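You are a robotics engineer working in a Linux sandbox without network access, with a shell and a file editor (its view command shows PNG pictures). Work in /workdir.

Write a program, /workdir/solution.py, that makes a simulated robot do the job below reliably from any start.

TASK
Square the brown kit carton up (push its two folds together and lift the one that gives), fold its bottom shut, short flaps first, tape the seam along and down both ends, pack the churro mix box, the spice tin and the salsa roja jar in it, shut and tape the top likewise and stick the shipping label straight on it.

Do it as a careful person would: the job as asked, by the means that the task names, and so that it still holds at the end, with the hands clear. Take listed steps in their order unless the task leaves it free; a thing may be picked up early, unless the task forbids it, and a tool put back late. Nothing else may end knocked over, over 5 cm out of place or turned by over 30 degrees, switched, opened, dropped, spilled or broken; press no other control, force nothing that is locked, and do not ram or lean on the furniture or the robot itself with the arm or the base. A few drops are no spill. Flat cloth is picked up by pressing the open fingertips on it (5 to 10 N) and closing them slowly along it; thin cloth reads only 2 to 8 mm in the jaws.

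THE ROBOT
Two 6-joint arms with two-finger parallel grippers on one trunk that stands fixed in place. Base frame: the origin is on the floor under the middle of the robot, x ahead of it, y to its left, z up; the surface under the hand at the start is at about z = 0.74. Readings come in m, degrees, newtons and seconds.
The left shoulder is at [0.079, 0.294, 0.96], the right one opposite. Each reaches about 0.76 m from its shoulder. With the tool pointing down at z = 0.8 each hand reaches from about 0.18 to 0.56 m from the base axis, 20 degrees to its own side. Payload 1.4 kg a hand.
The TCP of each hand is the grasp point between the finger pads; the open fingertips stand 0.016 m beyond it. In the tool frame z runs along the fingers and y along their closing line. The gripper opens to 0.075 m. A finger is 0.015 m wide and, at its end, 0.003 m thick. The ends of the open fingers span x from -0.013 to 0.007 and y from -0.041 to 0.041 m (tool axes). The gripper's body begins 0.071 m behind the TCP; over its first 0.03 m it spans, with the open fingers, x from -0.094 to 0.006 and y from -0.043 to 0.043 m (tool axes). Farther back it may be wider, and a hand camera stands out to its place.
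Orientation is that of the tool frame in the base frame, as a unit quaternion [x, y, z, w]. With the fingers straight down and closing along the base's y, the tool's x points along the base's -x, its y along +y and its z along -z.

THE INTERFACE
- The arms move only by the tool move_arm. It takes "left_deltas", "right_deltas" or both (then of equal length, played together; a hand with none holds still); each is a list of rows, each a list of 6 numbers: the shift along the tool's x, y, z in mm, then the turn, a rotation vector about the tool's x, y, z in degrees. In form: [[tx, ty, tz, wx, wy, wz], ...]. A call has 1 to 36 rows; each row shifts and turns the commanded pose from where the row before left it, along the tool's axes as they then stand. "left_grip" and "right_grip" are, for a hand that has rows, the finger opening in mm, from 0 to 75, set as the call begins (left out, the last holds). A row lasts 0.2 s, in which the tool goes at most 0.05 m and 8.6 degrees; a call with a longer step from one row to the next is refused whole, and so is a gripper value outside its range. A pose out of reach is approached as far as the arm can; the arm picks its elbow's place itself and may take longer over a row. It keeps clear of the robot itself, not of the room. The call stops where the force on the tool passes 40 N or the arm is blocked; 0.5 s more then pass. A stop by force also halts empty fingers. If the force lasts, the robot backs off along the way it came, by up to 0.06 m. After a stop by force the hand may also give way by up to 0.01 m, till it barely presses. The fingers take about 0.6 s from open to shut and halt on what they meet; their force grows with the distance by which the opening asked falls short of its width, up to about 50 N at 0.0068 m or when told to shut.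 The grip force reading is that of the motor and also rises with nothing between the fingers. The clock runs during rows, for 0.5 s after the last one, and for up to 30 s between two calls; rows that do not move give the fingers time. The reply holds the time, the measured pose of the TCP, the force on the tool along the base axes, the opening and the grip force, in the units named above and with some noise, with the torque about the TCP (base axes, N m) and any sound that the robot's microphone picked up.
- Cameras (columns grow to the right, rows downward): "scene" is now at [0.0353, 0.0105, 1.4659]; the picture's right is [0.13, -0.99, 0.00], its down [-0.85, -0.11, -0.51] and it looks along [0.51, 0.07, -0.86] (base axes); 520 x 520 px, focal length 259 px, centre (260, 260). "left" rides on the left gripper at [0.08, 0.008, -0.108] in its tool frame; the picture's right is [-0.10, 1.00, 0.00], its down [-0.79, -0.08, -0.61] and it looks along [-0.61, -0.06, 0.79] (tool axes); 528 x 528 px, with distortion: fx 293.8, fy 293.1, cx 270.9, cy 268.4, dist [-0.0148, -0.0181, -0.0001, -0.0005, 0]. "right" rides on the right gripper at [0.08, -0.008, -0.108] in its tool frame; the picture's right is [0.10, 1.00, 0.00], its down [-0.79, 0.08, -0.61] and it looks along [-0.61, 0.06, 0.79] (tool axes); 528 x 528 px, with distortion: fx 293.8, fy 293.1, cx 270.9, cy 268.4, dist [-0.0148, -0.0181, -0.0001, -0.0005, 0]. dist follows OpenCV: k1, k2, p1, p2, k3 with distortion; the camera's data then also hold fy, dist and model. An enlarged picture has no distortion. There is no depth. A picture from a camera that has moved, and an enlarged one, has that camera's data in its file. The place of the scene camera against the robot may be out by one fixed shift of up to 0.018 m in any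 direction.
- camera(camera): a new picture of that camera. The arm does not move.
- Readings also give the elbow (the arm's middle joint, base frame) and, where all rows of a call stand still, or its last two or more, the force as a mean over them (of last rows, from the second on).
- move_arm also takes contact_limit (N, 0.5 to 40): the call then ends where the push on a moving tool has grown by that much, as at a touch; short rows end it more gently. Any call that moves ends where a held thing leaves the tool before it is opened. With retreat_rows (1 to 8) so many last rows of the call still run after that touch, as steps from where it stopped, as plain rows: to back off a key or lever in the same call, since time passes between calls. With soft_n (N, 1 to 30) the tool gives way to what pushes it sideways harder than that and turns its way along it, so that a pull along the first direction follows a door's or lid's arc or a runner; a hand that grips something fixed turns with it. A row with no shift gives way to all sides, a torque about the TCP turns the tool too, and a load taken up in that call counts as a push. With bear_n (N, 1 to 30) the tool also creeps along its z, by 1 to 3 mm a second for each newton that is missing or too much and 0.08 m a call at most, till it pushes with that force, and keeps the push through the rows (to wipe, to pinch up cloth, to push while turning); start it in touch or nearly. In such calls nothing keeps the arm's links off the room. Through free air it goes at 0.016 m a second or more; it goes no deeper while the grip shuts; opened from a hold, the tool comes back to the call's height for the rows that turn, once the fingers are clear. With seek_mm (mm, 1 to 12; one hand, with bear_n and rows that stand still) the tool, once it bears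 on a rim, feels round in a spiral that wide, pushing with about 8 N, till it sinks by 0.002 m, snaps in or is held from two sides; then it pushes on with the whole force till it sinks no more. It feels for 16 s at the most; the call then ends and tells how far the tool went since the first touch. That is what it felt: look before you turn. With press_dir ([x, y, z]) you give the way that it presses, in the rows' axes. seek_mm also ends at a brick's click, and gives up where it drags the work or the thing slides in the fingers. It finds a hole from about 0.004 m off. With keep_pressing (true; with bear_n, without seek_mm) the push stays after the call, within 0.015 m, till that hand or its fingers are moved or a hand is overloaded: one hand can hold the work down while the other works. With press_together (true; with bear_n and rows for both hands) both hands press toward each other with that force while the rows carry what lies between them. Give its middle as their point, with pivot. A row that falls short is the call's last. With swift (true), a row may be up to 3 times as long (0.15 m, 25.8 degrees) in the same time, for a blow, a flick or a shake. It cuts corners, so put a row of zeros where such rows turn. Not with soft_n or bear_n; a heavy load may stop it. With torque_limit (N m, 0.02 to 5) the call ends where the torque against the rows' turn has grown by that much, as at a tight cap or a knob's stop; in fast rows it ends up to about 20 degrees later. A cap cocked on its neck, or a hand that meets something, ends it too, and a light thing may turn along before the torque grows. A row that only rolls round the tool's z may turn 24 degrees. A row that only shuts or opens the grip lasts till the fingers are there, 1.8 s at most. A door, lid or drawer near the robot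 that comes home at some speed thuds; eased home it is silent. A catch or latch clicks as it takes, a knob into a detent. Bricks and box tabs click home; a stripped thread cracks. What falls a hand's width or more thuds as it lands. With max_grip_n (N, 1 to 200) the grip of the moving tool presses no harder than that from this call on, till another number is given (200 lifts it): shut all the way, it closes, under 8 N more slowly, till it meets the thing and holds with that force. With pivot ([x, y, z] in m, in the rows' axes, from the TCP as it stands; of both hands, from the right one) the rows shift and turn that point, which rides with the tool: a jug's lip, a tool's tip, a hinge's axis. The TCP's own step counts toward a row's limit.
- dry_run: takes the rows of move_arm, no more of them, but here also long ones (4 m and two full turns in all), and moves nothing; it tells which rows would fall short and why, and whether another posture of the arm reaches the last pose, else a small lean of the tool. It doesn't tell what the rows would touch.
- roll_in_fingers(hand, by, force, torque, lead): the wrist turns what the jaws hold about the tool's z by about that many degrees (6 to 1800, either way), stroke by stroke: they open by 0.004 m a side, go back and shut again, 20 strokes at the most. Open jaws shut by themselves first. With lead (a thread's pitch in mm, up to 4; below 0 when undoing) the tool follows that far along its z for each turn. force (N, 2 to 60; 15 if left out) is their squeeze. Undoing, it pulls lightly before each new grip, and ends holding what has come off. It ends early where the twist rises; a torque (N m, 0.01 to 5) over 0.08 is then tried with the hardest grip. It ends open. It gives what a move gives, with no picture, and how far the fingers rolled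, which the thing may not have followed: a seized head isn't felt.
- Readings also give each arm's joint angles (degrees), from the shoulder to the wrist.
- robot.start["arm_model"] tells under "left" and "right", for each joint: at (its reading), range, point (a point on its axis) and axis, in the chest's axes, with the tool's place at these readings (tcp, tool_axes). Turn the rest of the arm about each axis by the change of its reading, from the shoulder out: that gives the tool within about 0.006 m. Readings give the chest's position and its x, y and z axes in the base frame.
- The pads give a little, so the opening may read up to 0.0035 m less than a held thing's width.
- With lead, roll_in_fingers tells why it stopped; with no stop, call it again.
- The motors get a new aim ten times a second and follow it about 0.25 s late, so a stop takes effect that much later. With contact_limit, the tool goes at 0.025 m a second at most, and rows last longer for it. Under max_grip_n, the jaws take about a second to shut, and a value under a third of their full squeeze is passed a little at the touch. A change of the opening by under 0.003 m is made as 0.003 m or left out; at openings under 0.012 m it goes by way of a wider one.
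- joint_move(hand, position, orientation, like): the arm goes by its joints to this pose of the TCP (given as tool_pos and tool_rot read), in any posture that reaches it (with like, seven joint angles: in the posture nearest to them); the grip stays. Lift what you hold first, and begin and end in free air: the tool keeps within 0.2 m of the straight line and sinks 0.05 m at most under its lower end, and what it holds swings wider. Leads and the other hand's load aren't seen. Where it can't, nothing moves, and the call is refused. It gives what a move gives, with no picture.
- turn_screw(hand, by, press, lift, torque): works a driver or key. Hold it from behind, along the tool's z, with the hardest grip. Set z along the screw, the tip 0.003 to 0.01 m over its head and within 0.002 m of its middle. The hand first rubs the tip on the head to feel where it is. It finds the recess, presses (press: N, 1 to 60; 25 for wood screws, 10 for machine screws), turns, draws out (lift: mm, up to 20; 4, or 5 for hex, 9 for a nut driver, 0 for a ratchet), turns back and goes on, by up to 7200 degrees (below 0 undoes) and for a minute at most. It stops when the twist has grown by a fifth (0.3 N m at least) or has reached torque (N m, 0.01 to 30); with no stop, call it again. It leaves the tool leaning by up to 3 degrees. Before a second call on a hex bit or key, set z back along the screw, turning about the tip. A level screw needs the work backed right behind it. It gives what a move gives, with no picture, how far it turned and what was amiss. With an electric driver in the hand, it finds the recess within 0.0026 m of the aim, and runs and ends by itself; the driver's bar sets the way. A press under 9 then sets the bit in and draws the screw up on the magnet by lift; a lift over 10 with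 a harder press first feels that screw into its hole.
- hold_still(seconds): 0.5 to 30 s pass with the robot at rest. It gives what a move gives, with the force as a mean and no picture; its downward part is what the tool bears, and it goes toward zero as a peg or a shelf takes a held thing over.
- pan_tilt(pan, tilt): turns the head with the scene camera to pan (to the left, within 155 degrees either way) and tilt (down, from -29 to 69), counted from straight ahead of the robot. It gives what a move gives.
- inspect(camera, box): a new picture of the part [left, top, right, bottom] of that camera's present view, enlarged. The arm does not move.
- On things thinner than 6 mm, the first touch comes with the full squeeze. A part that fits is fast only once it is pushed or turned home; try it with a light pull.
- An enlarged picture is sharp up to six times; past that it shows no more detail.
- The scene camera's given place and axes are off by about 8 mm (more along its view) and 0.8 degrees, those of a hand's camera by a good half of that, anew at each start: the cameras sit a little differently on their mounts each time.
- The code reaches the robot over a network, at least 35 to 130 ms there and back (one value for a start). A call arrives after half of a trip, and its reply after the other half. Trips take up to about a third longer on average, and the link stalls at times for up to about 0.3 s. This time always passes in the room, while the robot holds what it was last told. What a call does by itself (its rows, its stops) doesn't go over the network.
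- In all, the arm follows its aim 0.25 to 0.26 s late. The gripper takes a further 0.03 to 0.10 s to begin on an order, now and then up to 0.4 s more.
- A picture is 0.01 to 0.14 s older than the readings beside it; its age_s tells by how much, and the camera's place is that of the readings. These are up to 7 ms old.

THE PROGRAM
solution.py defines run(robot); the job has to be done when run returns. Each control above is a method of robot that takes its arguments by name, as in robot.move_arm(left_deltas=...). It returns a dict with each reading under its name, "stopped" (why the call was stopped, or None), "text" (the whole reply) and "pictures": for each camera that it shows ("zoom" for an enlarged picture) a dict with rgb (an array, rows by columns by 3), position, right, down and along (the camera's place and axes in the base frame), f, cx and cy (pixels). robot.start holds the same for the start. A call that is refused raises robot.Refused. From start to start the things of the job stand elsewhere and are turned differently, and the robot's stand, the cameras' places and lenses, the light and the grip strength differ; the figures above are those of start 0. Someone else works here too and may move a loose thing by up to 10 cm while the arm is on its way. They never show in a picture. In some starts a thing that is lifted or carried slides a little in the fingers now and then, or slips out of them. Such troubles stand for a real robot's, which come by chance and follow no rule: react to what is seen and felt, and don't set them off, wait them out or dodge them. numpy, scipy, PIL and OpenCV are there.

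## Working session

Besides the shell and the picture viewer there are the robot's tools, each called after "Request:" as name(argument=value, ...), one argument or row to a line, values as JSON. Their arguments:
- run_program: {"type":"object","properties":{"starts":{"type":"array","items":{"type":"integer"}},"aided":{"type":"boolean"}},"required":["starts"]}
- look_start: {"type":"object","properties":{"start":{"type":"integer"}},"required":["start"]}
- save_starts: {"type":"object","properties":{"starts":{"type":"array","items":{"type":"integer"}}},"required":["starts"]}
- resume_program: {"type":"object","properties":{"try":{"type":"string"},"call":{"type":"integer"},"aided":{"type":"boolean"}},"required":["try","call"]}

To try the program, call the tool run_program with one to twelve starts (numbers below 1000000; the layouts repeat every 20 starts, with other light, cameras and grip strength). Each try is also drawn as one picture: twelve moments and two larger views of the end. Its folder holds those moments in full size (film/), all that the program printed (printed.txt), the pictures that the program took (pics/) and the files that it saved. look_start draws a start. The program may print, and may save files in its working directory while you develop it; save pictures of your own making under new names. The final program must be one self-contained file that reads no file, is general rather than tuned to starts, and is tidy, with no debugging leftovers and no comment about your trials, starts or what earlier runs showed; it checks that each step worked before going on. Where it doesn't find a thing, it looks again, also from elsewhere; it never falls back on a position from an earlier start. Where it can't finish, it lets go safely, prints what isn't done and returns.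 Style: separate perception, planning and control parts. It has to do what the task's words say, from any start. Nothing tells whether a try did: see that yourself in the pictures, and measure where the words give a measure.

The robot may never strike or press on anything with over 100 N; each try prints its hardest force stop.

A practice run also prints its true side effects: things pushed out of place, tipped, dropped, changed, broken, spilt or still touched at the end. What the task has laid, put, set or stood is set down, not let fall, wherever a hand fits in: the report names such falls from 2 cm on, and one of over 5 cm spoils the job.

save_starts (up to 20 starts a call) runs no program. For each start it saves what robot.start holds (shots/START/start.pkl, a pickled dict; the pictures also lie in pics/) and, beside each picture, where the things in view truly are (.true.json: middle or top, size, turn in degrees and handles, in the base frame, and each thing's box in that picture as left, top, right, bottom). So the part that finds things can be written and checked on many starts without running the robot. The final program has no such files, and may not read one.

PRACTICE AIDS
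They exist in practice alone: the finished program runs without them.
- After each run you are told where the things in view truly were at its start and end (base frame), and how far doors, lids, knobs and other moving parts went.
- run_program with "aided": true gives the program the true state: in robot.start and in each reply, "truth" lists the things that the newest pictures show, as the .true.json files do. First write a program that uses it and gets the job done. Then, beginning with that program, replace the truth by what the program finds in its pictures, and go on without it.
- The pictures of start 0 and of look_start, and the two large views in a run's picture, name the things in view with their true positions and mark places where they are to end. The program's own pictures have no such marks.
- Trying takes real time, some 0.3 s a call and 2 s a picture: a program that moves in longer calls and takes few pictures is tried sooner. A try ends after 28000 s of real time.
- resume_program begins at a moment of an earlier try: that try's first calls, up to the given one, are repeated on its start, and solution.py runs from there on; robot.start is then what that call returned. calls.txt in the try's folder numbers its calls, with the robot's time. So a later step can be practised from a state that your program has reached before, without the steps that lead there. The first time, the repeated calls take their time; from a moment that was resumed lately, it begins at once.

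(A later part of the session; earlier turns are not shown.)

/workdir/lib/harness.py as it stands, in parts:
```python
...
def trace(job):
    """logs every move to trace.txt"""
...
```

Request:
run_program(
  starts=[0,1,2,3,4,7,9,12],
  aided=true,
)

```text
start 0: the program ran to its end; ended at 427 s after 278 calls; force stops 0; side effects: tk gun is still touched; picture: runs/051_start0/film.png
truly, at the start (base frame, m): brown kit carton middle [0.371, -0.08, 0.742], turned -73.0 degrees; churro mix box middle [0.433, 0.207, 0.759], turned 23.0 degrees; brown kit carton inside top [0.328, -0.093, 0.818], turned -73.0 degrees; spice tin middle [0.299, 0.126, 0.756], turned 25.0 degrees; salsa roja jar middle [0.494, 0.386, 0.76], turned -111.0 degrees; shipping label middle [0.582, 0.175, 0.815], turned -97.0 degrees; brown kit carton left bottom flap middle [0.28, -0.071, 0.748], turned to 0.0 degrees (shut 90.0, open 0.0); brown kit carton left wall middle [0.361, -0.047, 0.748], turned to 2.0 degrees (shut 90.0, open 0.0); brown kit carton front bottom flap middle [0.286, -0.106, 0.742], turned to 0.0 degrees (shut 90.0, open 0.0); brown kit carton left top flap middle [0.442, -0.022, 0.748], turned to 0.0 degrees (shut 90.0, open 0.0); brown kit carton front top flap middle [0.456, -0.055, 0.742], turned to 0.0 degrees (shut 90.0, open 0.0); brown kit carton back wall middle [0.414, -0.224, 0.751], turned to 178.0 degrees (shut 90.0, open 0.0); brown kit carton back bottom flap middle [0.329, -0.249, 0.751], turned to 0.0 degrees (shut 90.0, open 0.0); brown kit carton back top flap middle [0.499, -0.198, 0.751], turned to 0.0 degrees (shut 90.0, open 0.0); label feeder middle [0.608, 0.171, 0.777], turned -97.0 degrees; red tape gun middle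 [0.436, -0.404, 0.769], turned 0.0 degrees
truly, at the end (base frame, m): brown kit carton middle [0.316, -0.186, 0.866], turned -83.0 degrees; churro mix box middle [0.433, 0.207, 0.759], turned 23.0 degrees; brown kit carton inside top [0.392, -0.177, 0.911], turned -83.0 degrees; salsa roja jar middle [0.494, 0.386, 0.76], turned -111.0 degrees; shipping label middle [0.582, 0.175, 0.815], turned -97.0 degrees; brown kit carton left bottom flap middle [0.383, -0.106, 0.912], turned to 91.4 degrees (shut 90.0, open 0.0); red tape gun middle [0.375, 0.153, 1.081], turned -85.0 degrees; brown kit carton front bottom flap middle [0.354, -0.182, 0.917], turned to 90.4 degrees (shut 90.0, open 0.0); brown kit carton back bottom flap middle [0.431, -0.177, 0.917], turned to 90.4 degrees (shut 90.0, open 0.0); brown kit carton left wall middle [0.379, -0.068, 0.866], turned to 88.2 degrees (shut 90.0, open 0.0); brown kit carton right bottom flap middle [0.402, -0.252, 0.911], turned to 92.8 degrees (shut 90.0, open 0.0); brown kit carton back wall middle [0.469, -0.172, 0.866], turned to 91.8 degrees (shut 90.0, open 0.0); brown kit carton front top flap middle [0.317, -0.186, 0.778], turned to 1.1 degrees (shut 90.0, open 0.0); brown kit carton right wall middle [0.406, -0.29, 0.866], turned to 88.2 degrees (shut 90.0, open 0.0); brown kit carton back top flap middle [0.468, -0.173, 0.778], turned to 1.3 degrees (shut 90.0, open 0.0); brown kit carton right top flap middle [0.405, -0.29, 0.782], turned to -0.0 degrees (shut 90.0, open 0.0)
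truly, parts that move: brown kit carton left bottom flap turns from 90 (shut) to 0 (open) degrees: 0 at the start, -1.2 to 147.4 on the way, 91.4 at the end; brown kit carton left wall turns from 90 (shut) to 0 (open) degrees: 2 at the start, 2 to 135 on the way, 88.2 at the end; brown kit carton front bottom flap turns from 90 (shut) to 0 (open) degrees: 0 at the start, -2.4 to 90.4 on the way, 90.4 at the end; brown kit carton left top flap turns from 90 (shut) to 0 (open) degrees: 0 at the start, 0 to 4 on the way, 1.2 at the end; brown kit carton front top flap turns from 90 (shut) to 0 (open) degrees: 0 at the start, -3.7 to 8.1 on the way, 1.1 at the end; brown kit carton back wall turns from 90 (shut) to 0 (open) degrees: 178 at the start, 45 to 178 on the way, 91.8 at the end; brown kit carton back bottom flap turns from 90 (shut) to 0 (open) degrees: 0 at the start, -10.1 to 90.5 on the way, 90.4 at the end; brown kit carton back top flap turns from 90 (shut) to 0 (open) degrees: 0 at the start, -1.2 to 14.2 on the way, 1.3 at the end

start 1: the program ran to its end; ended at 489 s after 333 calls; force stops 0; side effects: none; picture: runs/051_start1/film.png
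truly, at the start (base frame, m): brown kit carton middle [0.501, -0.141, 0.742], turned -88.0 degrees; churro mix box middle [0.502, 0.069, 0.759], turned 76.0 degrees; brown kit carton inside top [0.456, -0.143, 0.818], turned -88.0 degrees; spice tin middle [0.408, 0.051, 0.756], turned -102.0 degrees; salsa roja jar middle [0.453, 0.182, 0.76], turned 157.0 degrees; shipping label middle [0.615, 0.09, 0.815], turned -77.0 degrees; brown kit carton left bottom flap middle [0.415, -0.11, 0.748], turned to 0.0 degrees (shut 90.0, open 0.0); brown kit carton front bottom flap middle [0.412, -0.145, 0.742], turned to 0.0 degrees (shut 90.0, open 0.0); brown kit carton back bottom flap middle [0.418, -0.295, 0.751], turned to 0.0 degrees (shut 90.0, open 0.0); brown kit carton left wall middle [0.5, -0.106, 0.748], turned to 2.0 degrees (shut 90.0, open 0.0); brown kit carton back wall middle [0.507, -0.291, 0.751], turned to 178.0 degrees (shut 90.0, open 0.0); brown kit carton left top flap middle [0.584, -0.103, 0.748], turned to 0.0 degrees (shut 90.0, open 0.0); brown kit carton front top flap middle [0.59, -0.138, 0.742], turned to 0.0 degrees (shut 90.0, open 0.0); brown kit carton back top flap middle [0.596, -0.287, 0.751], turned to 0.0 degrees (shut 90.0, open 0.0); folded teal t-shirt middle [0.526, 0.688, 0.791], turned -90.0 degrees; folded teal t-shirt middle [0.528, 0.695, 0.771], turned -89.0 degrees
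truly, at the end (base frame, m): brown kit carton middle [0.314, -0.17, 0.866], turned -83.0 degrees; churro mix box middle [0.536, 0.334, 0.759], turned 61.0 degrees; spice tin middle [0.333, 0.351, 0.756], turned -89.0 degrees; salsa roja jar middle [0.447, 0.37, 0.76], turned -119.0 degrees; shipping label middle [0.616, 0.09, 0.815], turned -77.0 degrees; brown kit carton right wall middle [0.403, -0.275, 0.866], turned to 88.3 degrees (shut 90.0, open 0.0); brown kit carton right bottom flap middle [0.4, -0.237, 0.911], turned to 93.3 degrees (shut 90.0, open 0.0); brown kit carton front bottom flap middle [0.343, -0.167, 0.942], turned to 50.0 degrees (shut 90.0, open 0.0); brown kit carton right top flap middle [0.403, -0.274, 0.782], turned to 1.3 degrees (shut 90.0, open 0.0); folded teal t-shirt middle [0.526, 0.688, 0.791], turned -90.0 degrees; brown kit carton back bottom flap middle [0.437, -0.161, 0.94], turned to 53.4 degrees (shut 90.0, open 0.0); folded teal t-shirt middle [0.528, 0.695, 0.771], turned -89.0 degrees; folded teal t-shirt middle [0.516, 0.689, 0.75], turned -91.0 degrees; brown kit carton front top flap middle [0.315, -0.17, 0.778], turned to 1.0 degrees (shut 90.0, open 0.0)
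truly, parts that move: brown kit carton left bottom flap turns from 90 (shut) to 0 (open) degrees: 0 at the start, -1.2 to 147.6 on the way, 88.3 at the end; brown kit carton front bottom flap turns from 90 (shut) to 0 (open) degrees: 0 at the start, -1.1 to 90.3 on the way, 50 at the end; brown kit carton back bottom flap turns from 90 (shut) to 0 (open) degrees: 0 at the start, -10.3 to 90.5 on the way, 53.4 at the end; brown kit carton left wall turns from 90 (shut) to 0 (open) degrees: 2 at the start, 2 to 135 on the way, 88.3 at the end; brown kit carton back wall turns from 90 (shut) to 0 (open) degrees: 178 at the start, 45 to 178 on the way, 91.7 at the end; brown kit carton left top flap turns from 90 (shut) to 0 (open) degrees: 0 at the start, 0 to 12 on the way, 1 at the end; brown kit carton front top flap turns from 90 (shut) to 0 (open) degrees: 0 at the start, -0.1 to 8.5 on the way, 1 at the end; brown kit carton back top flap turns from 90 (shut) to 0 (open) degrees: 0 at the start, -7.2 to 5.7 on the way, -0.4 at the end

start 2: the program ran to its end; ended at 309 s after 209 calls; force stops 0; side effects: none; picture: runs/051_start2/film.png
truly, at the start (base frame, m): brown kit carton middle [0.5, -0.18, 0.742], turned -90.0 degrees; churro mix box middle [0.492, 0.045, 0.759], turned -94.0 degrees; brown kit carton inside top [0.455, -0.18, 0.818], turned -90.0 degrees; spice tin middle [0.384, 0.017, 0.756], turned -20.0 degrees; salsa roja jar middle [0.474, 0.177, 0.76], turned 121.0 degrees; shipping label middle [0.615, 0.075, 0.815], turned -90.0 degrees; brown kit carton left bottom flap middle [0.415, -0.145, 0.748], turned to 0.0 degrees (shut 90.0, open 0.0); brown kit carton front bottom flap middle [0.411, -0.18,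 0.742], turned to 0.0 degrees (shut 90.0, open 0.0); brown kit carton left wall middle [0.5, -0.145, 0.748], turned to 2.0 degrees (shut 90.0, open 0.0); brown kit carton back bottom flap middle [0.411, -0.33, 0.751], turned to 0.0 degrees (shut 90.0, open 0.0); brown kit carton back wall middle [0.5, -0.33, 0.751], turned to 178.0 degrees (shut 90.0, open 0.0); brown kit carton left top flap middle [0.585, -0.145, 0.748], turned to 0.0 degrees (shut 90.0, open 0.0); brown kit carton front top flap middle [0.589, -0.18, 0.742], turned to 0.0 degrees (shut 90.0, open 0.0); folded teal t-shirt middle [0.526, 0.638, 0.791], turned -90.0 degrees; folded teal t-shirt middle [0.528, 0.645, 0.771], turned -89.0 degrees; folded teal t-shirt middle [0.516, 0.639, 0.75], turned -91.0 degrees
truly, at the end (base frame, m): brown kit carton middle [0.356, -0.173, 0.866], turned -82.0 degrees; churro mix box middle [0.576, 0.266, 0.759], turned -90.0 degrees; brown kit carton inside top [0.432, -0.163, 0.911], turned -82.0 degrees; spice tin middle [0.372, 0.306, 0.756], turned -1.0 degrees; salsa roja jar middle [0.474, 0.302, 0.76], turned -147.0 degrees; shipping label middle [0.615, 0.075, 0.815], turned -90.0 degrees; brown kit carton right wall middle [0.448, -0.277, 0.866], turned to 87.4 degrees (shut 90.0, open 0.0); brown kit carton right bottom flap middle [0.444, -0.239, 0.913], turned to 90.4 degrees (shut 90.0, open 0.0); brown kit carton front bottom flap middle [0.356, -0.173, 0.955], turned to 0.0 degrees (shut 90.0, open 0.0); folded teal t-shirt middle [0.526, 0.638, 0.791], turned -90.0 degrees; folded teal t-shirt middle [0.528, 0.645, 0.771], turned -89.0 degrees; folded teal t-shirt middle [0.516, 0.639, 0.75], turned -91.0 degrees; brown kit carton right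 top flap middle [0.448, -0.277, 0.782], turned to -0.0 degrees (shut 90.0, open 0.0); red tape gun middle [0.546, -0.602, 0.769], turned 10.0 degrees
truly, parts that move: brown kit carton left bottom flap turns from 90 (shut) to 0 (open) degrees: 0 at the start, 0 to 152.7 on the way, 91.8 at the end; brown kit carton front bottom flap turns from 90 (shut) to 0 (open) degrees: 0 at the start, -1.1 to 2.3 on the way, 0 at the end; brown kit carton left wall turns from 90 (shut) to 0 (open) degrees: 2 at the start, 2 to 135 on the way, 87.4 at the end; brown kit carton back bottom flap turns from 90 (shut) to 0 (open) degrees: 0 at the start, -11.3 to 54.8 on the way, 33.4 at the end; brown kit carton back wall turns from 90 (shut) to 0 (open) degrees: 178 at the start, 45 to 178 on the way, 92.6 at the end; brown kit carton left top flap turns from 90 (shut) to 0 (open) degrees: 0 at the start, 0 to 3.2 on the way, 1.2 at the end; brown kit carton front top flap turns from 90 (shut) to 0 (open) degrees: 0 at the start, 0 to 2.8 on the way, 0 at the end; brown kit carton back top flap turns from 90 (shut) to 0 (open) degrees: 0 at the start, -0.6 to 1.5 on the way, 1.4 at the end

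start 3: the program ran to its end; ended at 631 s after 432 calls; force stops 0; side effects: none; picture: runs/051_start3/film.png
truly, at the start (base frame, m): brown kit carton middle [0.384, -0.143, 0.742], turned -61.0 degrees; churro mix box middle [0.39, 0.071, 0.759], turned -128.0 degrees; brown kit carton inside top [0.345, -0.165, 0.818], turned -61.0 degrees; spice tin middle [0.27, 0.038, 0.756], turned 11.0 degrees; salsa roja jar middle [0.428, 0.231, 0.76], turned -170.0 degrees; shipping label middle [0.536, 0.081, 0.815], turned -70.0 degrees; brown kit carton left bottom flap middle [0.293, -0.153, 0.748], turned to 0.0 degrees (shut 90.0, open 0.0); brown kit carton left wall middle [0.367, -0.112, 0.748], turned to 2.0 degrees (shut 90.0, open 0.0); brown kit carton front bottom flap middle [0.307, -0.186, 0.742], turned to 0.0 degrees (shut 90.0, open 0.0); brown kit carton left top flap middle [0.442, -0.071, 0.748], turned to 0.0 degrees (shut 90.0, open 0.0); brown kit carton front top flap middle [0.462, -0.1, 0.742], turned to 0.0 degrees (shut 90.0, open 0.0); brown kit carton back bottom flap middle [0.379, -0.317, 0.751], turned to 0.0 degrees (shut 90.0, open 0.0); brown kit carton back wall middle [0.457, -0.274, 0.751], turned to 178.0 degrees (shut 90.0, open 0.0); label feeder middle [0.56, 0.09, 0.777], turned -70.0 degrees; brown kit carton back top flap middle [0.535, -0.231, 0.751], turned to 0.0 degrees (shut 90.0, open 0.0)
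truly, at the end (base frame, m): brown kit carton middle [0.455, -0.048, 0.792], turned -89.0 degrees; churro mix box middle [0.345, -0.053, 0.766], turned 96.0 degrees; spice tin middle [0.271, 0.139, 0.756], turned 1.0 degrees; salsa roja jar middle [0.428, 0.231, 0.76], turned -170.0 degrees; shipping label middle [0.536, 0.082, 0.815], turned -70.0 degrees; folded teal t-shirt middle [0.426, 0.638, 0.791], turned -90.0 degrees; folded teal t-shirt middle [0.428, 0.645, 0.771], turned -89.0 degrees; folded teal t-shirt middle [0.416, 0.639, 0.75], turned -91.0 degrees; red tape gun middle [0.471, -0.603, 0.769], turned -14.0 degrees; brown kit carton right top flap middle [0.38, -0.164, 0.877], turned to -0.0 degrees (shut 90.0, open 0.0)
truly, parts that move: brown kit carton left bottom flap turns from 90 (shut) to 0 (open) degrees: 0 at the start, -5.2 to 152.6 on the way, 90 at the end; brown kit carton left wall turns from 90 (shut) to 0 (open) degrees: 2 at the start, 2 to 135 on the way, 87.4 at the end; brown kit carton front bottom flap turns from 90 (shut) to 0 (open) degrees: 0 at the start, -2.7 to 90.4 on the way, 90.3 at the end; brown kit carton left top flap turns from 90 (shut) to 0 (open) degrees: 0 at the start, -11.4 to 1.3 on the way, -1.3 at the end; brown kit carton front top flap turns from 90 (shut) to 0 (open) degrees: 0 at the start, -10.1 to 5.8 on the way, 1.4 at the end; brown kit carton back bottom flap turns from 90 (shut) to 0 (open) degrees: 0 at the start, -10.3 to 90.4 on the way, 90.2 at the end; brown kit carton back wall turns from 90 (shut) to 0 (open) degrees: 178 at the start, 45 to 178 on the way, 92.6 at the end; brown kit carton back top flap turns from 90 (shut) to 0 (open) degrees: 0 at the start, -0.6 to 5.3 on the way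, -0 at the end

start 4: the program ran to its end; ended at 631 s after 462 calls; force stops 0; side effects: none; picture: runs/051_start4/film.png
truly, at the start (base frame, m): brown kit carton middle [0.335, -0.075, 0.742], turned -74.0 degrees; churro mix box middle [0.459, 0.3, 0.759], turned 69.0 degrees; brown kit carton inside top [0.292, -0.087, 0.818], turned -74.0 degrees; spice tin middle [0.391, 0.173, 0.756], turned -23.0 degrees; salsa roja jar middle [0.324, 0.335, 0.76], turned -56.0 degrees; shipping label middle [0.581, 0.188, 0.815], turned -97.0 degrees; brown kit carton left bottom flap middle [0.244, -0.064, 0.748], turned to 0.0 degrees (shut 90.0, open 0.0); brown kit carton left wall middle [0.325, -0.041, 0.748], turned to 2.0 degrees (shut 90.0, open 0.0); brown kit carton front bottom flap middle [0.249, -0.099, 0.742], turned to 0.0 degrees (shut 90.0, open 0.0); brown kit carton left top flap middle [0.407, -0.018, 0.748], turned to 0.0 degrees (shut 90.0, open 0.0); brown kit carton front top flap middle [0.42, -0.051, 0.742], turned to 0.0 degrees (shut 90.0, open 0.0); brown kit carton back bottom flap middle [0.29, -0.244, 0.751], turned to 0.0 degrees (shut 90.0, open 0.0); brown kit carton back wall middle [0.376, -0.219, 0.751], turned to 178.0 degrees (shut 90.0, open 0.0); folded teal t-shirt middle [0.426, 0.788, 0.791], turned -90.0 degrees; brown kit carton back top flap middle [0.461, -0.195, 0.751], turned to 0.0 degrees (shut 90.0, open 0.0); folded teal t-shirt middle [0.428, 0.795, 0.771], turned -89.0 degrees
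truly, at the end (base frame, m): brown kit carton middle [0.475, -0.04, 0.792], turned -91.0 degrees; spice tin middle [0.4, 0.181, 0.756], turned -31.0 degrees; salsa roja jar middle [0.324, 0.335, 0.76], turned -56.0 degrees; shipping label middle [0.581, 0.188, 0.815], turned -97.0 degrees; red tape gun middle [0.453, -0.469, 0.769], turned 25.0 degrees; brown kit carton right top flap middle [0.396, -0.153, 0.877], turned to 0.0 degrees (shut 90.0, open 0.0)
truly, parts that move: brown kit carton left bottom flap turns from 90 (shut) to 0 (open) degrees: 0 at the start, -0.3 to 148.4 on the way, 90 at the end; brown kit carton left wall turns from 90 (shut) to 0 (open) degrees: 2 at the start, 2 to 135 on the way, 87.4 at the end; brown kit carton front bottom flap turns from 90 (shut) to 0 (open) degrees: 0 at the start, -0.9 to 90.3 on the way, 90.3 at the end; brown kit carton left top flap turns from 90 (shut) to 0 (open) degrees: 0 at the start, -1.5 to 0 on the way, -1.5 at the end; brown kit carton front top flap turns from 90 (shut) to 0 (open) degrees: 0 at the start, -12.3 to 7.3 on the way, 1 at the end; brown kit carton back bottom flap turns from 90 (shut) to 0 (open) degrees: 0 at the start, -9.8 to 90.4 on the way, 90.2 at the end; brown kit carton back wall turns from 90 (shut) to 0 (open) degrees: 178 at the start, 45 to 178 on the way, 92.6 at the end; brown kit carton back top flap turns from 90 (shut) to 0 (open) degrees: 0 at the start, -0.5 to 10.5 on the way, -0.2 at the end

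start 7: the program ran to its end; ended at 425 s after 251 calls; force stops 0; side effects: tk carton is still touched; picture: runs/051_start7/film.png
truly, at the start (base frame, m): brown kit carton middle [0.433, -0.083, 0.742], turned -72.0 degrees; churro mix box middle [0.374, 0.121, 0.759], turned -42.0 degrees; brown kit carton inside top [0.391, -0.097, 0.818], turned -72.0 degrees; spice tin middle [0.496, 0.271, 0.756], turned 59.0 degrees; salsa roja jar middle [0.507, 0.117, 0.76], turned -73.0 degrees; shipping label middle [0.626, 0.145, 0.815], turned -116.0 degrees; brown kit carton front bottom flap middle [0.349, -0.111, 0.742], turned to 0.0 degrees (shut 90.0, open 0.0); brown kit carton back bottom flap middle [0.395, -0.253, 0.751], turned to 0.0 degrees (shut 90.0, open 0.0); brown kit carton left bottom flap middle [0.342, -0.076, 0.748], turned to 0.0 degrees (shut 90.0, open 0.0); brown kit carton back wall middle [0.48, -0.226, 0.751], turned to 178.0 degrees (shut 90.0, open 0.0); brown kit carton left wall middle [0.423, -0.05, 0.748], turned to 2.0 degrees (shut 90.0, open 0.0); brown kit carton front top flap middle [0.518, -0.056, 0.742], turned to 0.0 degrees (shut 90.0, open 0.0); brown kit carton left top flap middle [0.503, -0.024, 0.748], turned to 0.0 degrees (shut 90.0, open 0.0); brown kit carton back top flap middle [0.564, -0.198, 0.751], turned to 0.0 degrees (shut 90.0, open 0.0); red tape gun middle [0.49, -0.447, 0.769], turned 20.0 degrees; label feeder middle [0.649, 0.134, 0.777], turned -116.0 degrees
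truly, at the end (base frame, m): brown kit carton middle [0.17, -0.173, 0.834], turned -90.0 degrees; churro mix box middle [0.383, 0.385, 0.759], turned -30.0 degrees; brown kit carton inside top [0.227, -0.173, 0.902], turned -90.0 degrees; spice tin middle [0.496, 0.271, 0.756], turned 59.0 degrees; salsa roja jar middle [0.514, 0.408, 0.76], turned 28.0 degrees; shipping label middle [0.626, 0.145, 0.815], turned -116.0 degrees; brown kit carton right wall middle [0.242, -0.288, 0.86], turned to 87.6 degrees (shut 90.0, open 0.0); brown kit carton right bottom flap middle [0.228, -0.25, 0.905], turned to 90.1 degrees (shut 90.0, open 0.0); brown kit carton right top flap middle [0.27, -0.288, 0.78], turned to 0.7 degrees (shut 90.0, open 0.0); brown kit carton back bottom flap middle [0.261, -0.179, 0.921], turned to 90.3 degrees (shut 90.0, open 0.0); brown kit carton front bottom flap middle [0.189, -0.173, 0.895], turned to 90.3 degrees (shut 90.0, open 0.0); brown kit carton back wall middle [0.314, -0.179, 0.886], turned to 92.4 degrees (shut 90.0, open 0.0); folded teal t-shirt middle [0.476, 0.738, 0.791], turned -90.0 degrees; brown kit carton back top flap middle [0.343, -0.179, 0.802], turned to 1.3 degrees (shut 90.0, open 0.0); folded teal t-shirt middle [0.466, 0.739, 0.75], turned -91.0 degrees; brown kit carton left bottom flap middle [0.225, -0.103, 0.903], turned to 90.4 degrees (shut 90.0, open 0.0)
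truly, parts that move: brown kit carton front bottom flap turns from 90 (shut) to 0 (open) degrees: 0 at the start, -1.1 to 90.4 on the way, 90.3 at the end; brown kit carton back bottom flap turns from 90 (shut) to 0 (open) degrees: 0 at the start, -12 to 90.4 on the way, 90.3 at the end; brown kit carton left bottom flap turns from 90 (shut) to 0 (open) degrees: 0 at the start, -1.4 to 151.3 on the way, 90.4 at the end; brown kit carton back wall turns from 90 (shut) to 0 (open) degrees: 178 at the start, 45 to 178 on the way, 92.4 at the end; brown kit carton left wall turns from 90 (shut) to 0 (open) degrees: 2 at the start, 2 to 135 on the way, 87.6 at the end; brown kit carton front top flap turns from 90 (shut) to 0 (open) degrees: 0 at the start, -2.3 to 8.6 on the way, 1.1 at the end; brown kit carton left top flap turns from 90 (shut) to 0 (open) degrees: 0 at the start, 0 to 3.8 on the way, 1.4 at the end; brown kit carton back top flap turns from 90 (shut) to 0 (open) degrees: 0 at the start, -1 to 14.9 on the way, 1.3 at the end

start 9: the program ran to its end; ended at 414 s after 288 calls; force stops 0; side effects: none; picture: runs/051_start9/film.png
truly, at the start (base frame, m): brown kit carton middle [0.499, -0.206, 0.742], turned -73.0 degrees; churro mix box middle [0.515, 0.013, 0.759], turned 36.0 degrees; brown kit carton inside top [0.456, -0.219, 0.818], turned -73.0 degrees; spice tin middle [0.394, 0.043, 0.756], turned 78.0 degrees; salsa roja jar middle [0.426, 0.236, 0.76], turned 0.0 degrees; shipping label middle [0.627, 0.05, 0.815], turned -93.0 degrees; brown kit carton left bottom flap middle [0.407, -0.197, 0.748], turned to 0.0 degrees (shut 90.0, open 0.0); brown kit carton front bottom flap middle [0.414, -0.232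, 0.742], turned to 0.0 degrees (shut 90.0, open 0.0); brown kit carton left wall middle [0.488, -0.172, 0.748], turned to 2.0 degrees (shut 90.0, open 0.0); brown kit carton back bottom flap middle [0.457, -0.375, 0.751], turned to 0.0 degrees (shut 90.0, open 0.0); brown kit carton back wall middle [0.542, -0.349, 0.751], turned to 178.0 degrees (shut 90.0, open 0.0); brown kit carton left top flap middle [0.57, -0.148, 0.748], turned to 0.0 degrees (shut 90.0, open 0.0); brown kit carton front top flap middle [0.584, -0.18, 0.742], turned to 0.0 degrees (shut 90.0, open 0.0); brown kit carton back top flap middle [0.627, -0.324, 0.751], turned to 0.0 degrees (shut 90.0, open 0.0); label feeder middle [0.653, 0.049, 0.777], turned -93.0 degrees
truly, at the end (base frame, m): brown kit carton middle [0.315, -0.171, 0.866], turned -84.0 degrees; churro mix box middle [0.566, 0.221, 0.759], turned 61.0 degrees; spice tin middle [0.325, 0.281, 0.756], turned 90.0 degrees; salsa roja jar middle [0.426, 0.236, 0.76], turned 0.0 degrees; shipping label middle [0.627, 0.05, 0.815], turned -93.0 degrees; brown kit carton right wall middle [0.403, -0.276, 0.866], turned to 88.3 degrees (shut 90.0, open 0.0); brown kit carton right bottom flap middle [0.4, -0.238, 0.913], turned to 90.8 degrees (shut 90.0, open 0.0); folded teal t-shirt middle [0.476, 0.638, 0.791], turned -90.0 degrees; folded teal t-shirt middle [0.478, 0.645, 0.771], turned -89.0 degrees; folded teal t-shirt middle [0.466, 0.639, 0.75], turned -91.0 degrees; brown kit carton front bottom flap middle [0.344, -0.168, 0.942], turned to 49.8 degrees (shut 90.0, open 0.0); red tape gun middle [0.469, -0.634, 0.769], turned 22.0 degrees; brown kit carton back bottom flap middle [0.437, -0.162, 0.94], turned to 53.6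 degrees (shut 90.0, open 0.0); brown kit carton front top flap middle [0.316, -0.171, 0.778], turned to 1.8 degrees (shut 90.0, open 0.0)
truly, parts that move: brown kit carton left bottom flap turns from 90 (shut) to 0 (open) degrees: 0 at the start, -0.7 to 152 on the way, 91.3 at the end; brown kit carton front bottom flap turns from 90 (shut) to 0 (open) degrees: 0 at the start, -1.4 to 90.3 on the way, 49.8 at the end; brown kit carton left wall turns from 90 (shut) to 0 (open) degrees: 2 at the start, 2 to 135 on the way, 88.3 at the end; brown kit carton back bottom flap turns from 90 (shut) to 0 (open) degrees: 0 at the start, -10.3 to 91.1 on the way, 53.6 at the end; brown kit carton back wall turns from 90 (shut) to 0 (open) degrees: 178 at the start, 45 to 178 on the way, 91.7 at the end; brown kit carton left top flap turns from 90 (shut) to 0 (open) degrees: 0 at the start, 0 to 11.6 on the way, 1.1 at the end; brown kit carton front top flap turns from 90 (shut) to 0 (open) degrees: 0 at the start, -1.6 to 13.5 on the way, 1.8 at the end; brown kit carton back top flap turns from 90 (shut) to 0 (open) degrees: 0 at the start, -6.9 to 8.9 on the way, -0.9 at the end

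start 12: the program ran to its end; ended at 581 s after 385 calls; force stops 0; side effects: none; picture: runs/051_start12/film.png
truly, at the start (base frame, m): brown kit carton middle [0.539, -0.244, 0.742], turned -101.0 degrees; churro mix box middle [0.434, 0.19, 0.759], turned 75.0 degrees; brown kit carton inside top [0.495, -0.236, 0.818], turned -101.0 degrees; spice tin middle [0.4, 0.024, 0.756], turned -73.0 degrees; salsa roja jar middle [0.496, -0.046, 0.76], turned 109.0 degrees; shipping label middle [0.557, 0.145, 0.815], turned -63.0 degrees; brown kit carton left bottom flap middle [0.462, -0.194, 0.748], turned to 0.0 degrees (shut 90.0, open 0.0); folded teal t-shirt middle [0.476, 0.638, 0.791], turned -90.0 degrees; brown kit carton front bottom flap middle [0.452, -0.227, 0.742], turned to 0.0 degrees (shut 90.0, open 0.0); folded teal t-shirt middle [0.478, 0.645, 0.771], turned -89.0 degrees; folded teal t-shirt middle [0.466, 0.639, 0.75], turned -91.0 degrees; brown kit carton back bottom flap middle [0.423, -0.375, 0.751], turned to 0.0 degrees (shut 90.0, open 0.0); brown kit carton left wall middle [0.546, -0.21, 0.748], turned to 2.0 degrees (shut 90.0, open 0.0); brown kit carton back wall middle [0.51, -0.392, 0.751], turned to 178.0 degrees (shut 90.0, open 0.0); label feeder middle [0.58, 0.157, 0.777], turned -63.0 degrees; brown kit carton left top flap middle [0.629, -0.226, 0.748], turned to 0.0 degrees (shut 90.0, open 0.0)
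truly, at the end (base frame, m): brown kit carton middle [0.285, -0.31, 0.854], turned -34.0 degrees; churro mix box middle [0.434, 0.19, 0.759], turned 75.0 degrees; brown kit carton inside top [0.374, -0.317, 0.852], turned -34.0 degrees; spice tin middle [0.384, 0.292, 0.756], turned -59.0 degrees; salsa roja jar middle [0.499, 0.315, 0.76], turned -159.0 degrees; shipping label middle [0.557, 0.145, 0.815], turned -63.0 degrees; brown kit carton right top flap middle [0.303, -0.425, 0.965], turned to 0.1 degrees (shut 90.0, open 0.0); brown kit carton right wall middle [0.351, -0.355, 0.965], turned to 88.4 degrees (shut 90.0, open 0.0); brown kit carton front top flap middle [0.235, -0.383, 0.854], turned to -0.0 degrees (shut 90.0, open 0.0); brown kit carton back top flap middle [0.362, -0.47, 0.853], turned to -0.7 degrees (shut 90.0, open 0.0); brown kit carton right bottom flap middle [0.377, -0.317, 0.927], turned to 90.4 degrees (shut 90.0, open 0.0); brown kit carton back wall middle [0.412, -0.397, 0.853], turned to 91.6 degrees (shut 90.0, open 0.0); brown kit carton left top flap middle [0.298, -0.422, 0.743], turned to 1.2 degrees (shut 90.0, open 0.0); brown kit carton front bottom flap middle [0.345, -0.29, 0.853], turned to 90.3 degrees (shut 90.0, open 0.0); brown kit carton back bottom flap middle [0.409, -0.334, 0.854], turned to 90.3 degrees (shut 90.0, open 0.0); brown kit carton left wall middle [0.346, -0.352, 0.742], turned to 88.4 degrees (shut 90.0, open 0.0)
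truly, parts that move: brown kit carton left bottom flap turns from 90 (shut) to 0 (open) degrees: 0 at the start, -1 to 152.6 on the way, 90.8 at the end; brown kit carton front bottom flap turns from 90 (shut) to 0 (open) degrees: 0 at the start, -0.5 to 90.4 on the way, 90.3 at the end; brown kit carton back bottom flap turns from 90 (shut) to 0 (open) degrees: 0 at the start, -11.6 to 90.4 on the way, 90.3 at the end; brown kit carton left wall turns from 90 (shut) to 0 (open) degrees: 2 at the start, 2 to 135 on the way, 88.4 at the end; brown kit carton back wall turns from 90 (shut) to 0 (open) degrees: 178 at the start, 45 to 178 on the way, 91.6 at the end; brown kit carton left top flap turns from 90 (shut) to 0 (open) degrees: 0 at the start, 0 to 1.2 on the way, 1.2 at the end; brown kit carton right bottom flap turns from 90 (shut) to 0 (open) degrees: -0 at the start, -0 to 151.4 on the way, 90.4 at the end; brown kit carton front top flap turns from 90 (shut) to 0 (open) degrees: 0 at the start, -3.8 to 6.5 on the way, -0 at the end
```

```bash
cd /workdir; for s in 0 1 2 3 4 7 9 12; do echo "== $s"; grep -E "DONE [1-9]|FAIL|!stopped|Error" runs/051_start$s/log.txt | cut -c1-135 | sed 's/_run_code\///; s/whole\///' | head -16; done
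```

```text
== 0
  !stopped move_arm stopped in row 4 (left hand): the arm was blocked (hand on something outside); the commanded pose is now the measur
[53 103s] FAIL square_up/square/stroke stopped in row 4 (left hand): the arm was blocked (hand on something outside); the command
[79 147s] DONE 1 squaring the carton
[91 173s] DONE 2 standing it bottom up
  !stopped move_arm stopped in row 12 (left hand): the arm was blocked (hand on something outside); the commanded pose is now the measu
[168 276s] FAIL seal/shut_long_flaps/stroke stopped in row 12 (left hand): the arm was blocked (hand on something outside); the c
  !stopped move_arm stopped in row 12 (left hand): the arm was blocked (hand on something outside); the commanded pose is now the measu
[202 315s] FAIL seal/shut_long_flaps/stroke stopped in row 12 (left hand): the arm was blocked (hand on something outside); the c
  !stopped move_arm stopped in row 8 (left hand): the arm was blocked (hand on something outside); the commanded pose is now the measur
[270 409s] FAIL seal/tape/stroke stopped in row 8 (left hand): the arm was blocked (hand on something outside); the commanded pos
== 1
[82 150s] DONE 1 squaring the carton
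[94 177s] DONE 2 standing it bottom up
  !stopped move_arm stopped in row 3 (left hand): the arm was blocked (hand on something outside); the commanded pose is now the measur
[183 302s] FAIL seal/shut_long_flaps/stroke stopped in row 3 (left hand): the arm was blocked (hand on something outside); the co
  !stopped move_arm stopped in row 3 (left hand): the arm was blocked (hand on something outside); the commanded pose is now the measur
[226 355s] FAIL seal/shut_long_flaps/stroke stopped in row 3 (left hand): the arm was blocked (hand on something outside); the co
  !stopped move_arm stopped in row 12 (left hand): the arm was blocked (hand on something outside); the commanded pose is now the measu
[268 407s] FAIL seal/shut_long_flaps/stroke stopped in row 12 (left hand): the arm was blocked (hand on something outside); the c
  !stopped move_arm stopped in row 3 (left hand): the arm was blocked (hand on something outside); the commanded pose is now the measur
[312 463s] FAIL seal/shut_long_flaps/stroke stopped in row 3 (left hand): the arm was blocked (hand on something outside); the co
== 2
[76 135s] DONE 1 squaring the carton
[88 159s] DONE 2 standing it bottom up
[171 264s] FAIL seal/shut_long_flaps/fold a long flap does not give
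[189 285s] FAIL seal/fold_short_flaps/overbend_short_flaps/planned no way to fold the short flaps
[192 290s] FAIL seal/fold_short_flaps/overbend_short_flaps/planned no way to fold the short flaps
[194 292s] FAIL seal/fold_short_flaps/overbend_short_flaps/planned no way to fold the short flaps
== 3
[62 119s] DONE 1 squaring the carton
[76 147s] DONE 2 standing it bottom up
[116 214s] FAIL seal/fold_short_flaps/overbend_short_flaps the short flaps do not give
[210 354s] DONE 3 shutting and taping its bottom
[254 438s] FAIL turn_over/roll_up/lead/grip_flap the jaws missed a flap
[270 462s] DONE 4 turning it over
[297 501s] DONE 5 packing the churro mix box
[322 524s] FAIL pack/pick_for_packing the spice tin could not be picked up
[348 548s] FAIL pack/pick_for_packing the spice tin could not be picked up
[378 574s] FAIL pack/pick_for_packing the spice tin could not be picked up
[410 599s] FAIL pack/pick_for_packing the spice tin could not be picked up
== 4
[54 103s] DONE 1 squaring the carton
[66 128s] DONE 2 standing it bottom up
  !stopped move_arm stopped in row 3 (left hand): the arm was blocked (hand on something outside); the commanded pose is now the measur
[155 244s] FAIL seal/shut_long_flaps/stroke stopped in row 3 (left hand): the arm was blocked (hand on something outside); the co
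  !stopped move_arm stopped in row 3 (left hand): the arm was blocked (hand on something outside); the commanded pose is now the measur
[190 285s] FAIL seal/shut_long_flaps/stroke stopped in row 3 (left hand): the arm was blocked (hand on something outside); the co
[276 408s] DONE 3 shutting and taping its bottom
[298 462s] DONE 4 turning it over
[327 503s] DONE 5 packing the churro mix box
[353 525s] FAIL pack/pick_for_packing the spice tin could not be picked up
[379 547s] FAIL pack/pick_for_packing the spice tin could not be picked up
[405 569s] FAIL pack/pick_for_packing the spice tin could not be picked up
[431 592s] FAIL pack/pick_for_packing the spice tin could not be picked up
== 7
[75 138s] DONE 1 squaring the carton
[89 173s] DONE 2 standing it bottom up
  !stopped move_arm stopped in row 3 (left hand): the arm was blocked (hand on something outside); the commanded pose is now the measur
[165 281s] FAIL seal/shut_long_flaps/stroke stopped in row 3 (left hand): the arm was blocked (hand on something outside); the co
[242 396s] FAIL _run_module_as_main/seal the tape does not hold the flaps
  !stopped move_arm stopped in row 17 (right hand): the arm was blocked (forearm on something outside); the commanded pose is now the m
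[243 401s] FAIL recover/let_go/back_off/stroke stopped in row 17 (right hand): the arm was blocked (forearm on something outside); the 
[251 424s] FAIL return_gun/carry/plan_transfer no way to carry the tape gun
== 9
[74 134s] DONE 1 squaring the carton
[86 158s] DONE 2 standing it bottom up
[165 266s] FAIL seal/shut_long_flaps the long flaps do not lie flat
  !stopped move_arm stopped in row 3 (left hand): the arm was blocked (hand on something outside); the commanded pose is now the measur
[202 310s] FAIL seal/shut_long_flaps/stroke stopped in row 3 (left hand): the arm was blocked (hand on something outside); the co
  !stopped move_arm stopped in row 3 (left hand): the arm was blocked (hand on something outside); the commanded pose is now the measur
[236 351s] FAIL seal/shut_long_flaps/stroke stopped in row 3 (left hand): the arm was blocked (hand on something outside); the co
  !stopped move_arm stopped in row 3 (left hand): the arm was blocked (hand on something outside); the commanded pose is now the measur
[281 405s] FAIL seal/shut_long_flaps/stroke stopped in row 3 (left hand): the arm was blocked (hand on something outside); the co
== 12
[77 142s] DONE 1 squaring the carton
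[89 167s] DONE 2 standing it bottom up
[216 338s] FAIL seal/tape the tape did not take on the right wall
[282 426s] FAIL seal/tape the tape did not take on the right wall
[379 569s] FAIL _run_module_as_main/seal the tape does not hold the flaps
  !stopped move_arm stopped in row 16 (right hand): the arm was blocked; the commanded pose is now the measured one
[380 574s] FAIL recover/let_go/back_off/stroke stopped in row 16 (right hand): the arm was blocked; the commanded pose is now the measu
[385 581s] FAIL return_gun/carry/plan_transfer no way to carry the tape gun
```

```bash
cd /workdir && cat > tt <<'EOF'
#!/bin/sh
# ./tt RUN START FROM TO : trace lines
awk -v a=$3 -v b=$4 '$1>=a && $1<=b' runs/$1_start$2/trace.txt | sed 's/stopped in row/ROW/; s/; the commanded.*//; s/shut_long_flaps/slf/; s/overbend_short_flaps/over/; s/fold_short_flaps/fsf/; s/\/stroke//' | cut -d' ' -f1,3- | cut -c1-${W:-165}
EOF
chmod +x tt; ./tt 051 1 163 183; echo; ./tt 051 0 51 53; ./tt 051 0 166 168; ./tt 051 0 262 270
```

```text
163 seal/slf/grip L lag[1 -1 3] F[0 -0 0] w2 | [352 -172 866] -82 90 c87 [-1 93 -1 88]  
164 slf/fold R lag[1 1 -1] F[-1 2 1] w0 L lag[2 -3 1] F[1 1 4] w2 | [352 -172 867] -82 90 c88 [-1 93 -1 88]  
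165 slf/fold R lag[0 -10 -14] F[1 7 5] w0 L lag[-0 2 1] F[-1 -5 4] w2 | [352 -172 866] -82 90 c87 [-0 93 29 88]  
166 slf/fold R lag[2 -9 -17] F[-1 7 4] w0 L lag[0 -1 1] F[-0 -3 5] w2 | [349 -172 866] -83 90 c88 [0 93 43 88]  
167 slf/fold R lag[3 4 -1] F[1 9 3] w0 L lag[0 -5 1] F[-0 -3 6] w2 | [344 -173 866] -84 89 c87 [2 93 41 88]  
168 slf/fold R lag[3 14 7] F[-1 2 4] w0 L lag[-0 -5 0] F[-1 -5 5] w2 | [343 -173 866] -84 90 c87 [1 93 47 88]  
169 slf/fold R lag[3 7 2] F[1 8 4] w0 L lag[0 -5 0] F[-0 -4 5] w2 | [343 -173 866] -84 90 c87 [1 93 58 88]  
170 slf/fold R lag[1 -10 -3] F[1 -2 3] w0 L lag[-0 -4 1] F[1 -3 4] w2 | [345 -173 866] -84 90 c87 [0 93 89 90]  
171 seal/slf L lag[1 -5 2] F[-3 -4 -0] w2 R lag[4 -8 -8] F[-0 -1 16] w0 | [345 -173 866] -84 90 c87 [0 93 90 91]  
172 seal/slf/grip L lag[1 -6 3] F[-0 -0 -1] w30 | [345 -173 866] -84 90 c87 [-0 93 90 91]  
173 seal/slf L lag[-0 -1 -3] F[-6 -3 -3] w30 | [345 -173 866] -84 90 c87 [-0 93 90 91]  
174 seal/slf L lag[1 -1 3] F[-2 1 2] w0 | [345 -173 866] -84 90 c87 [-0 93 90 91]  
175 slf/fold L lag[0 -1 1] F[-3 -1 1] w0 R lag[4 -9 -8] F[0 -1 16] w0 | [345 -173 866] -84 90 c87 [-0 93 90 91]  
176 slf/fold L lag[-4 1 -9] F[1 -2 4] w0 R lag[2 -11 -8] F[-1 3 15] w0 | [345 -173 866] -84 90 c87 [19 93 90 91]  
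177 slf/fold L lag[-4 -3 -8] F[-1 -7 2] w0 R lag[2 -9 -8] F[-0 4 16] w0 | [346 -173 866] -84 90 c87 [31 93 90 91]  
178 slf/fold L lag[-1 -10 -5] F[-2 -7 4] w0 R lag[2 -8 -8] F[-1 4 16] w0 | [348 -172 866] -84 90 c87 [48 93 90 91]  
179 slf/fold L lag[0 -4 -3] F[1 -4 5] w0 R lag[3 -7 -8] F[-0 8 17] w0 | [349 -172 866] -84 90 c87 [51 93 90 91]  
180 slf/fold L lag[-0 2 0] F[-3 -6 3] w0 R lag[2 -9 -8] F[-0 2 17] w0 | [347 -173 866] -84 90 c87 [69 93 90 91]  
181 slf/fold L lag[0 5 5] F[-1 -1 6] w0 R lag[3 -10 -8] F[-1 0 16] w0 | [345 -173 866] -84 90 c87 [80 93 90 91]  
182 seal/slf L lag[2 0 1] F[-1 -0 10] w0 R lag[3 -9 -8] F[-0 0 16] w0 | [344 -173 866] -84 90 c87 [90 93 90 91]  
183 seal/slf L lag[0 0 0] F[0 -1 2] w42 | [347 -173 866] -84 90 c89 [78 93 86 89]  ROW 3 (left hand): the arm was blocked (hand on something outside)

51 square_up/square L lag[15 -9 2] F[2 0 2] w0 R lag[-1 -3 -4] F[1 4 -2] w6 | [408 -192 742] -106 0 c2 [0 -0 0 0]  
53 square_up/square L lag[0 0 0] F[-1 5 -1] w0 R lag[0 0 0] F[-0 -0 0] w6 | [408 -192 742] -106 0 c2 [0 -0 0 0]  ROW 4 (left hand): the arm was blocked (hand on some
166 slf/fold L lag[0 2 1] F[-2 -2 4] w0 R lag[1 -11 -6] F[-1 3 19] w0 | [338 -177 866] -86 90 c88 [68 93 90 91]  
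167 slf/fold L lag[0 7 5] F[-4 -4 4] w0 R lag[1 -12 -6] F[-1 1 19] w0 | [335 -177 866] -86 90 c88 [80 93 90 91]  
168 seal/slf L lag[0 0 0] F[-0 0 2] w0 R lag[0 0 0] F[-0 0 2] w0 | [335 -177 866] -86 90 c91 [77 93 86 90]  ROW 12 (left hand): the arm was blocked (hand on somethin
262 tape/lift_left L lag[2 1 2] F[-4 -3 -0] w42 | [321 -175 866] -83 90 c88 [90 93 90 92]  
263 lift_left/rest/travel L lag[-2 1 -2] F[-4 4 3] w42 | [321 -175 866] -83 90 c88 [90 93 90 92]  
264 wrapd/bear R lag[-2 -1 -1] F[3 -1 1] w22 | [318 -175 866] -83 90 c88 [90 93 90 92]  
265 wrapd/bear R lag[-0 0 1] F[-0 1 2] w22 | [318 -175 866] -83 90 c88 [90 93 90 92]  
266 wrapd/bear R lag[-9 1 -42] F[6 -2 -2] w22 | [316 -186 866] -83 90 c88 [90 93 90 92] heard: snap 
267 wrapd/glide R lag[2 1 6] F[7 -3 -1] w22 | [316 -186 866] -83 90 c88 [90 93 90 92]  
268 tape/travel/grip L lag[-2 1 -2] F[1 -0 0] w0 | [316 -186 866] -83 90 c88 [90 93 90 92]  
269 seal/tape/travel L lag[4 -1 2] F[6 2 2] w0 | [316 -186 866] -83 90 c88 [90 93 90 92]  
270 seal/tape L lag[0 0 0] F[1 1 -0] w0 | [316 -186 866] -83 90 c88 [90 93 90 92]  ROW 8 (left hand): the arm was blocked (hand on something outside)
```

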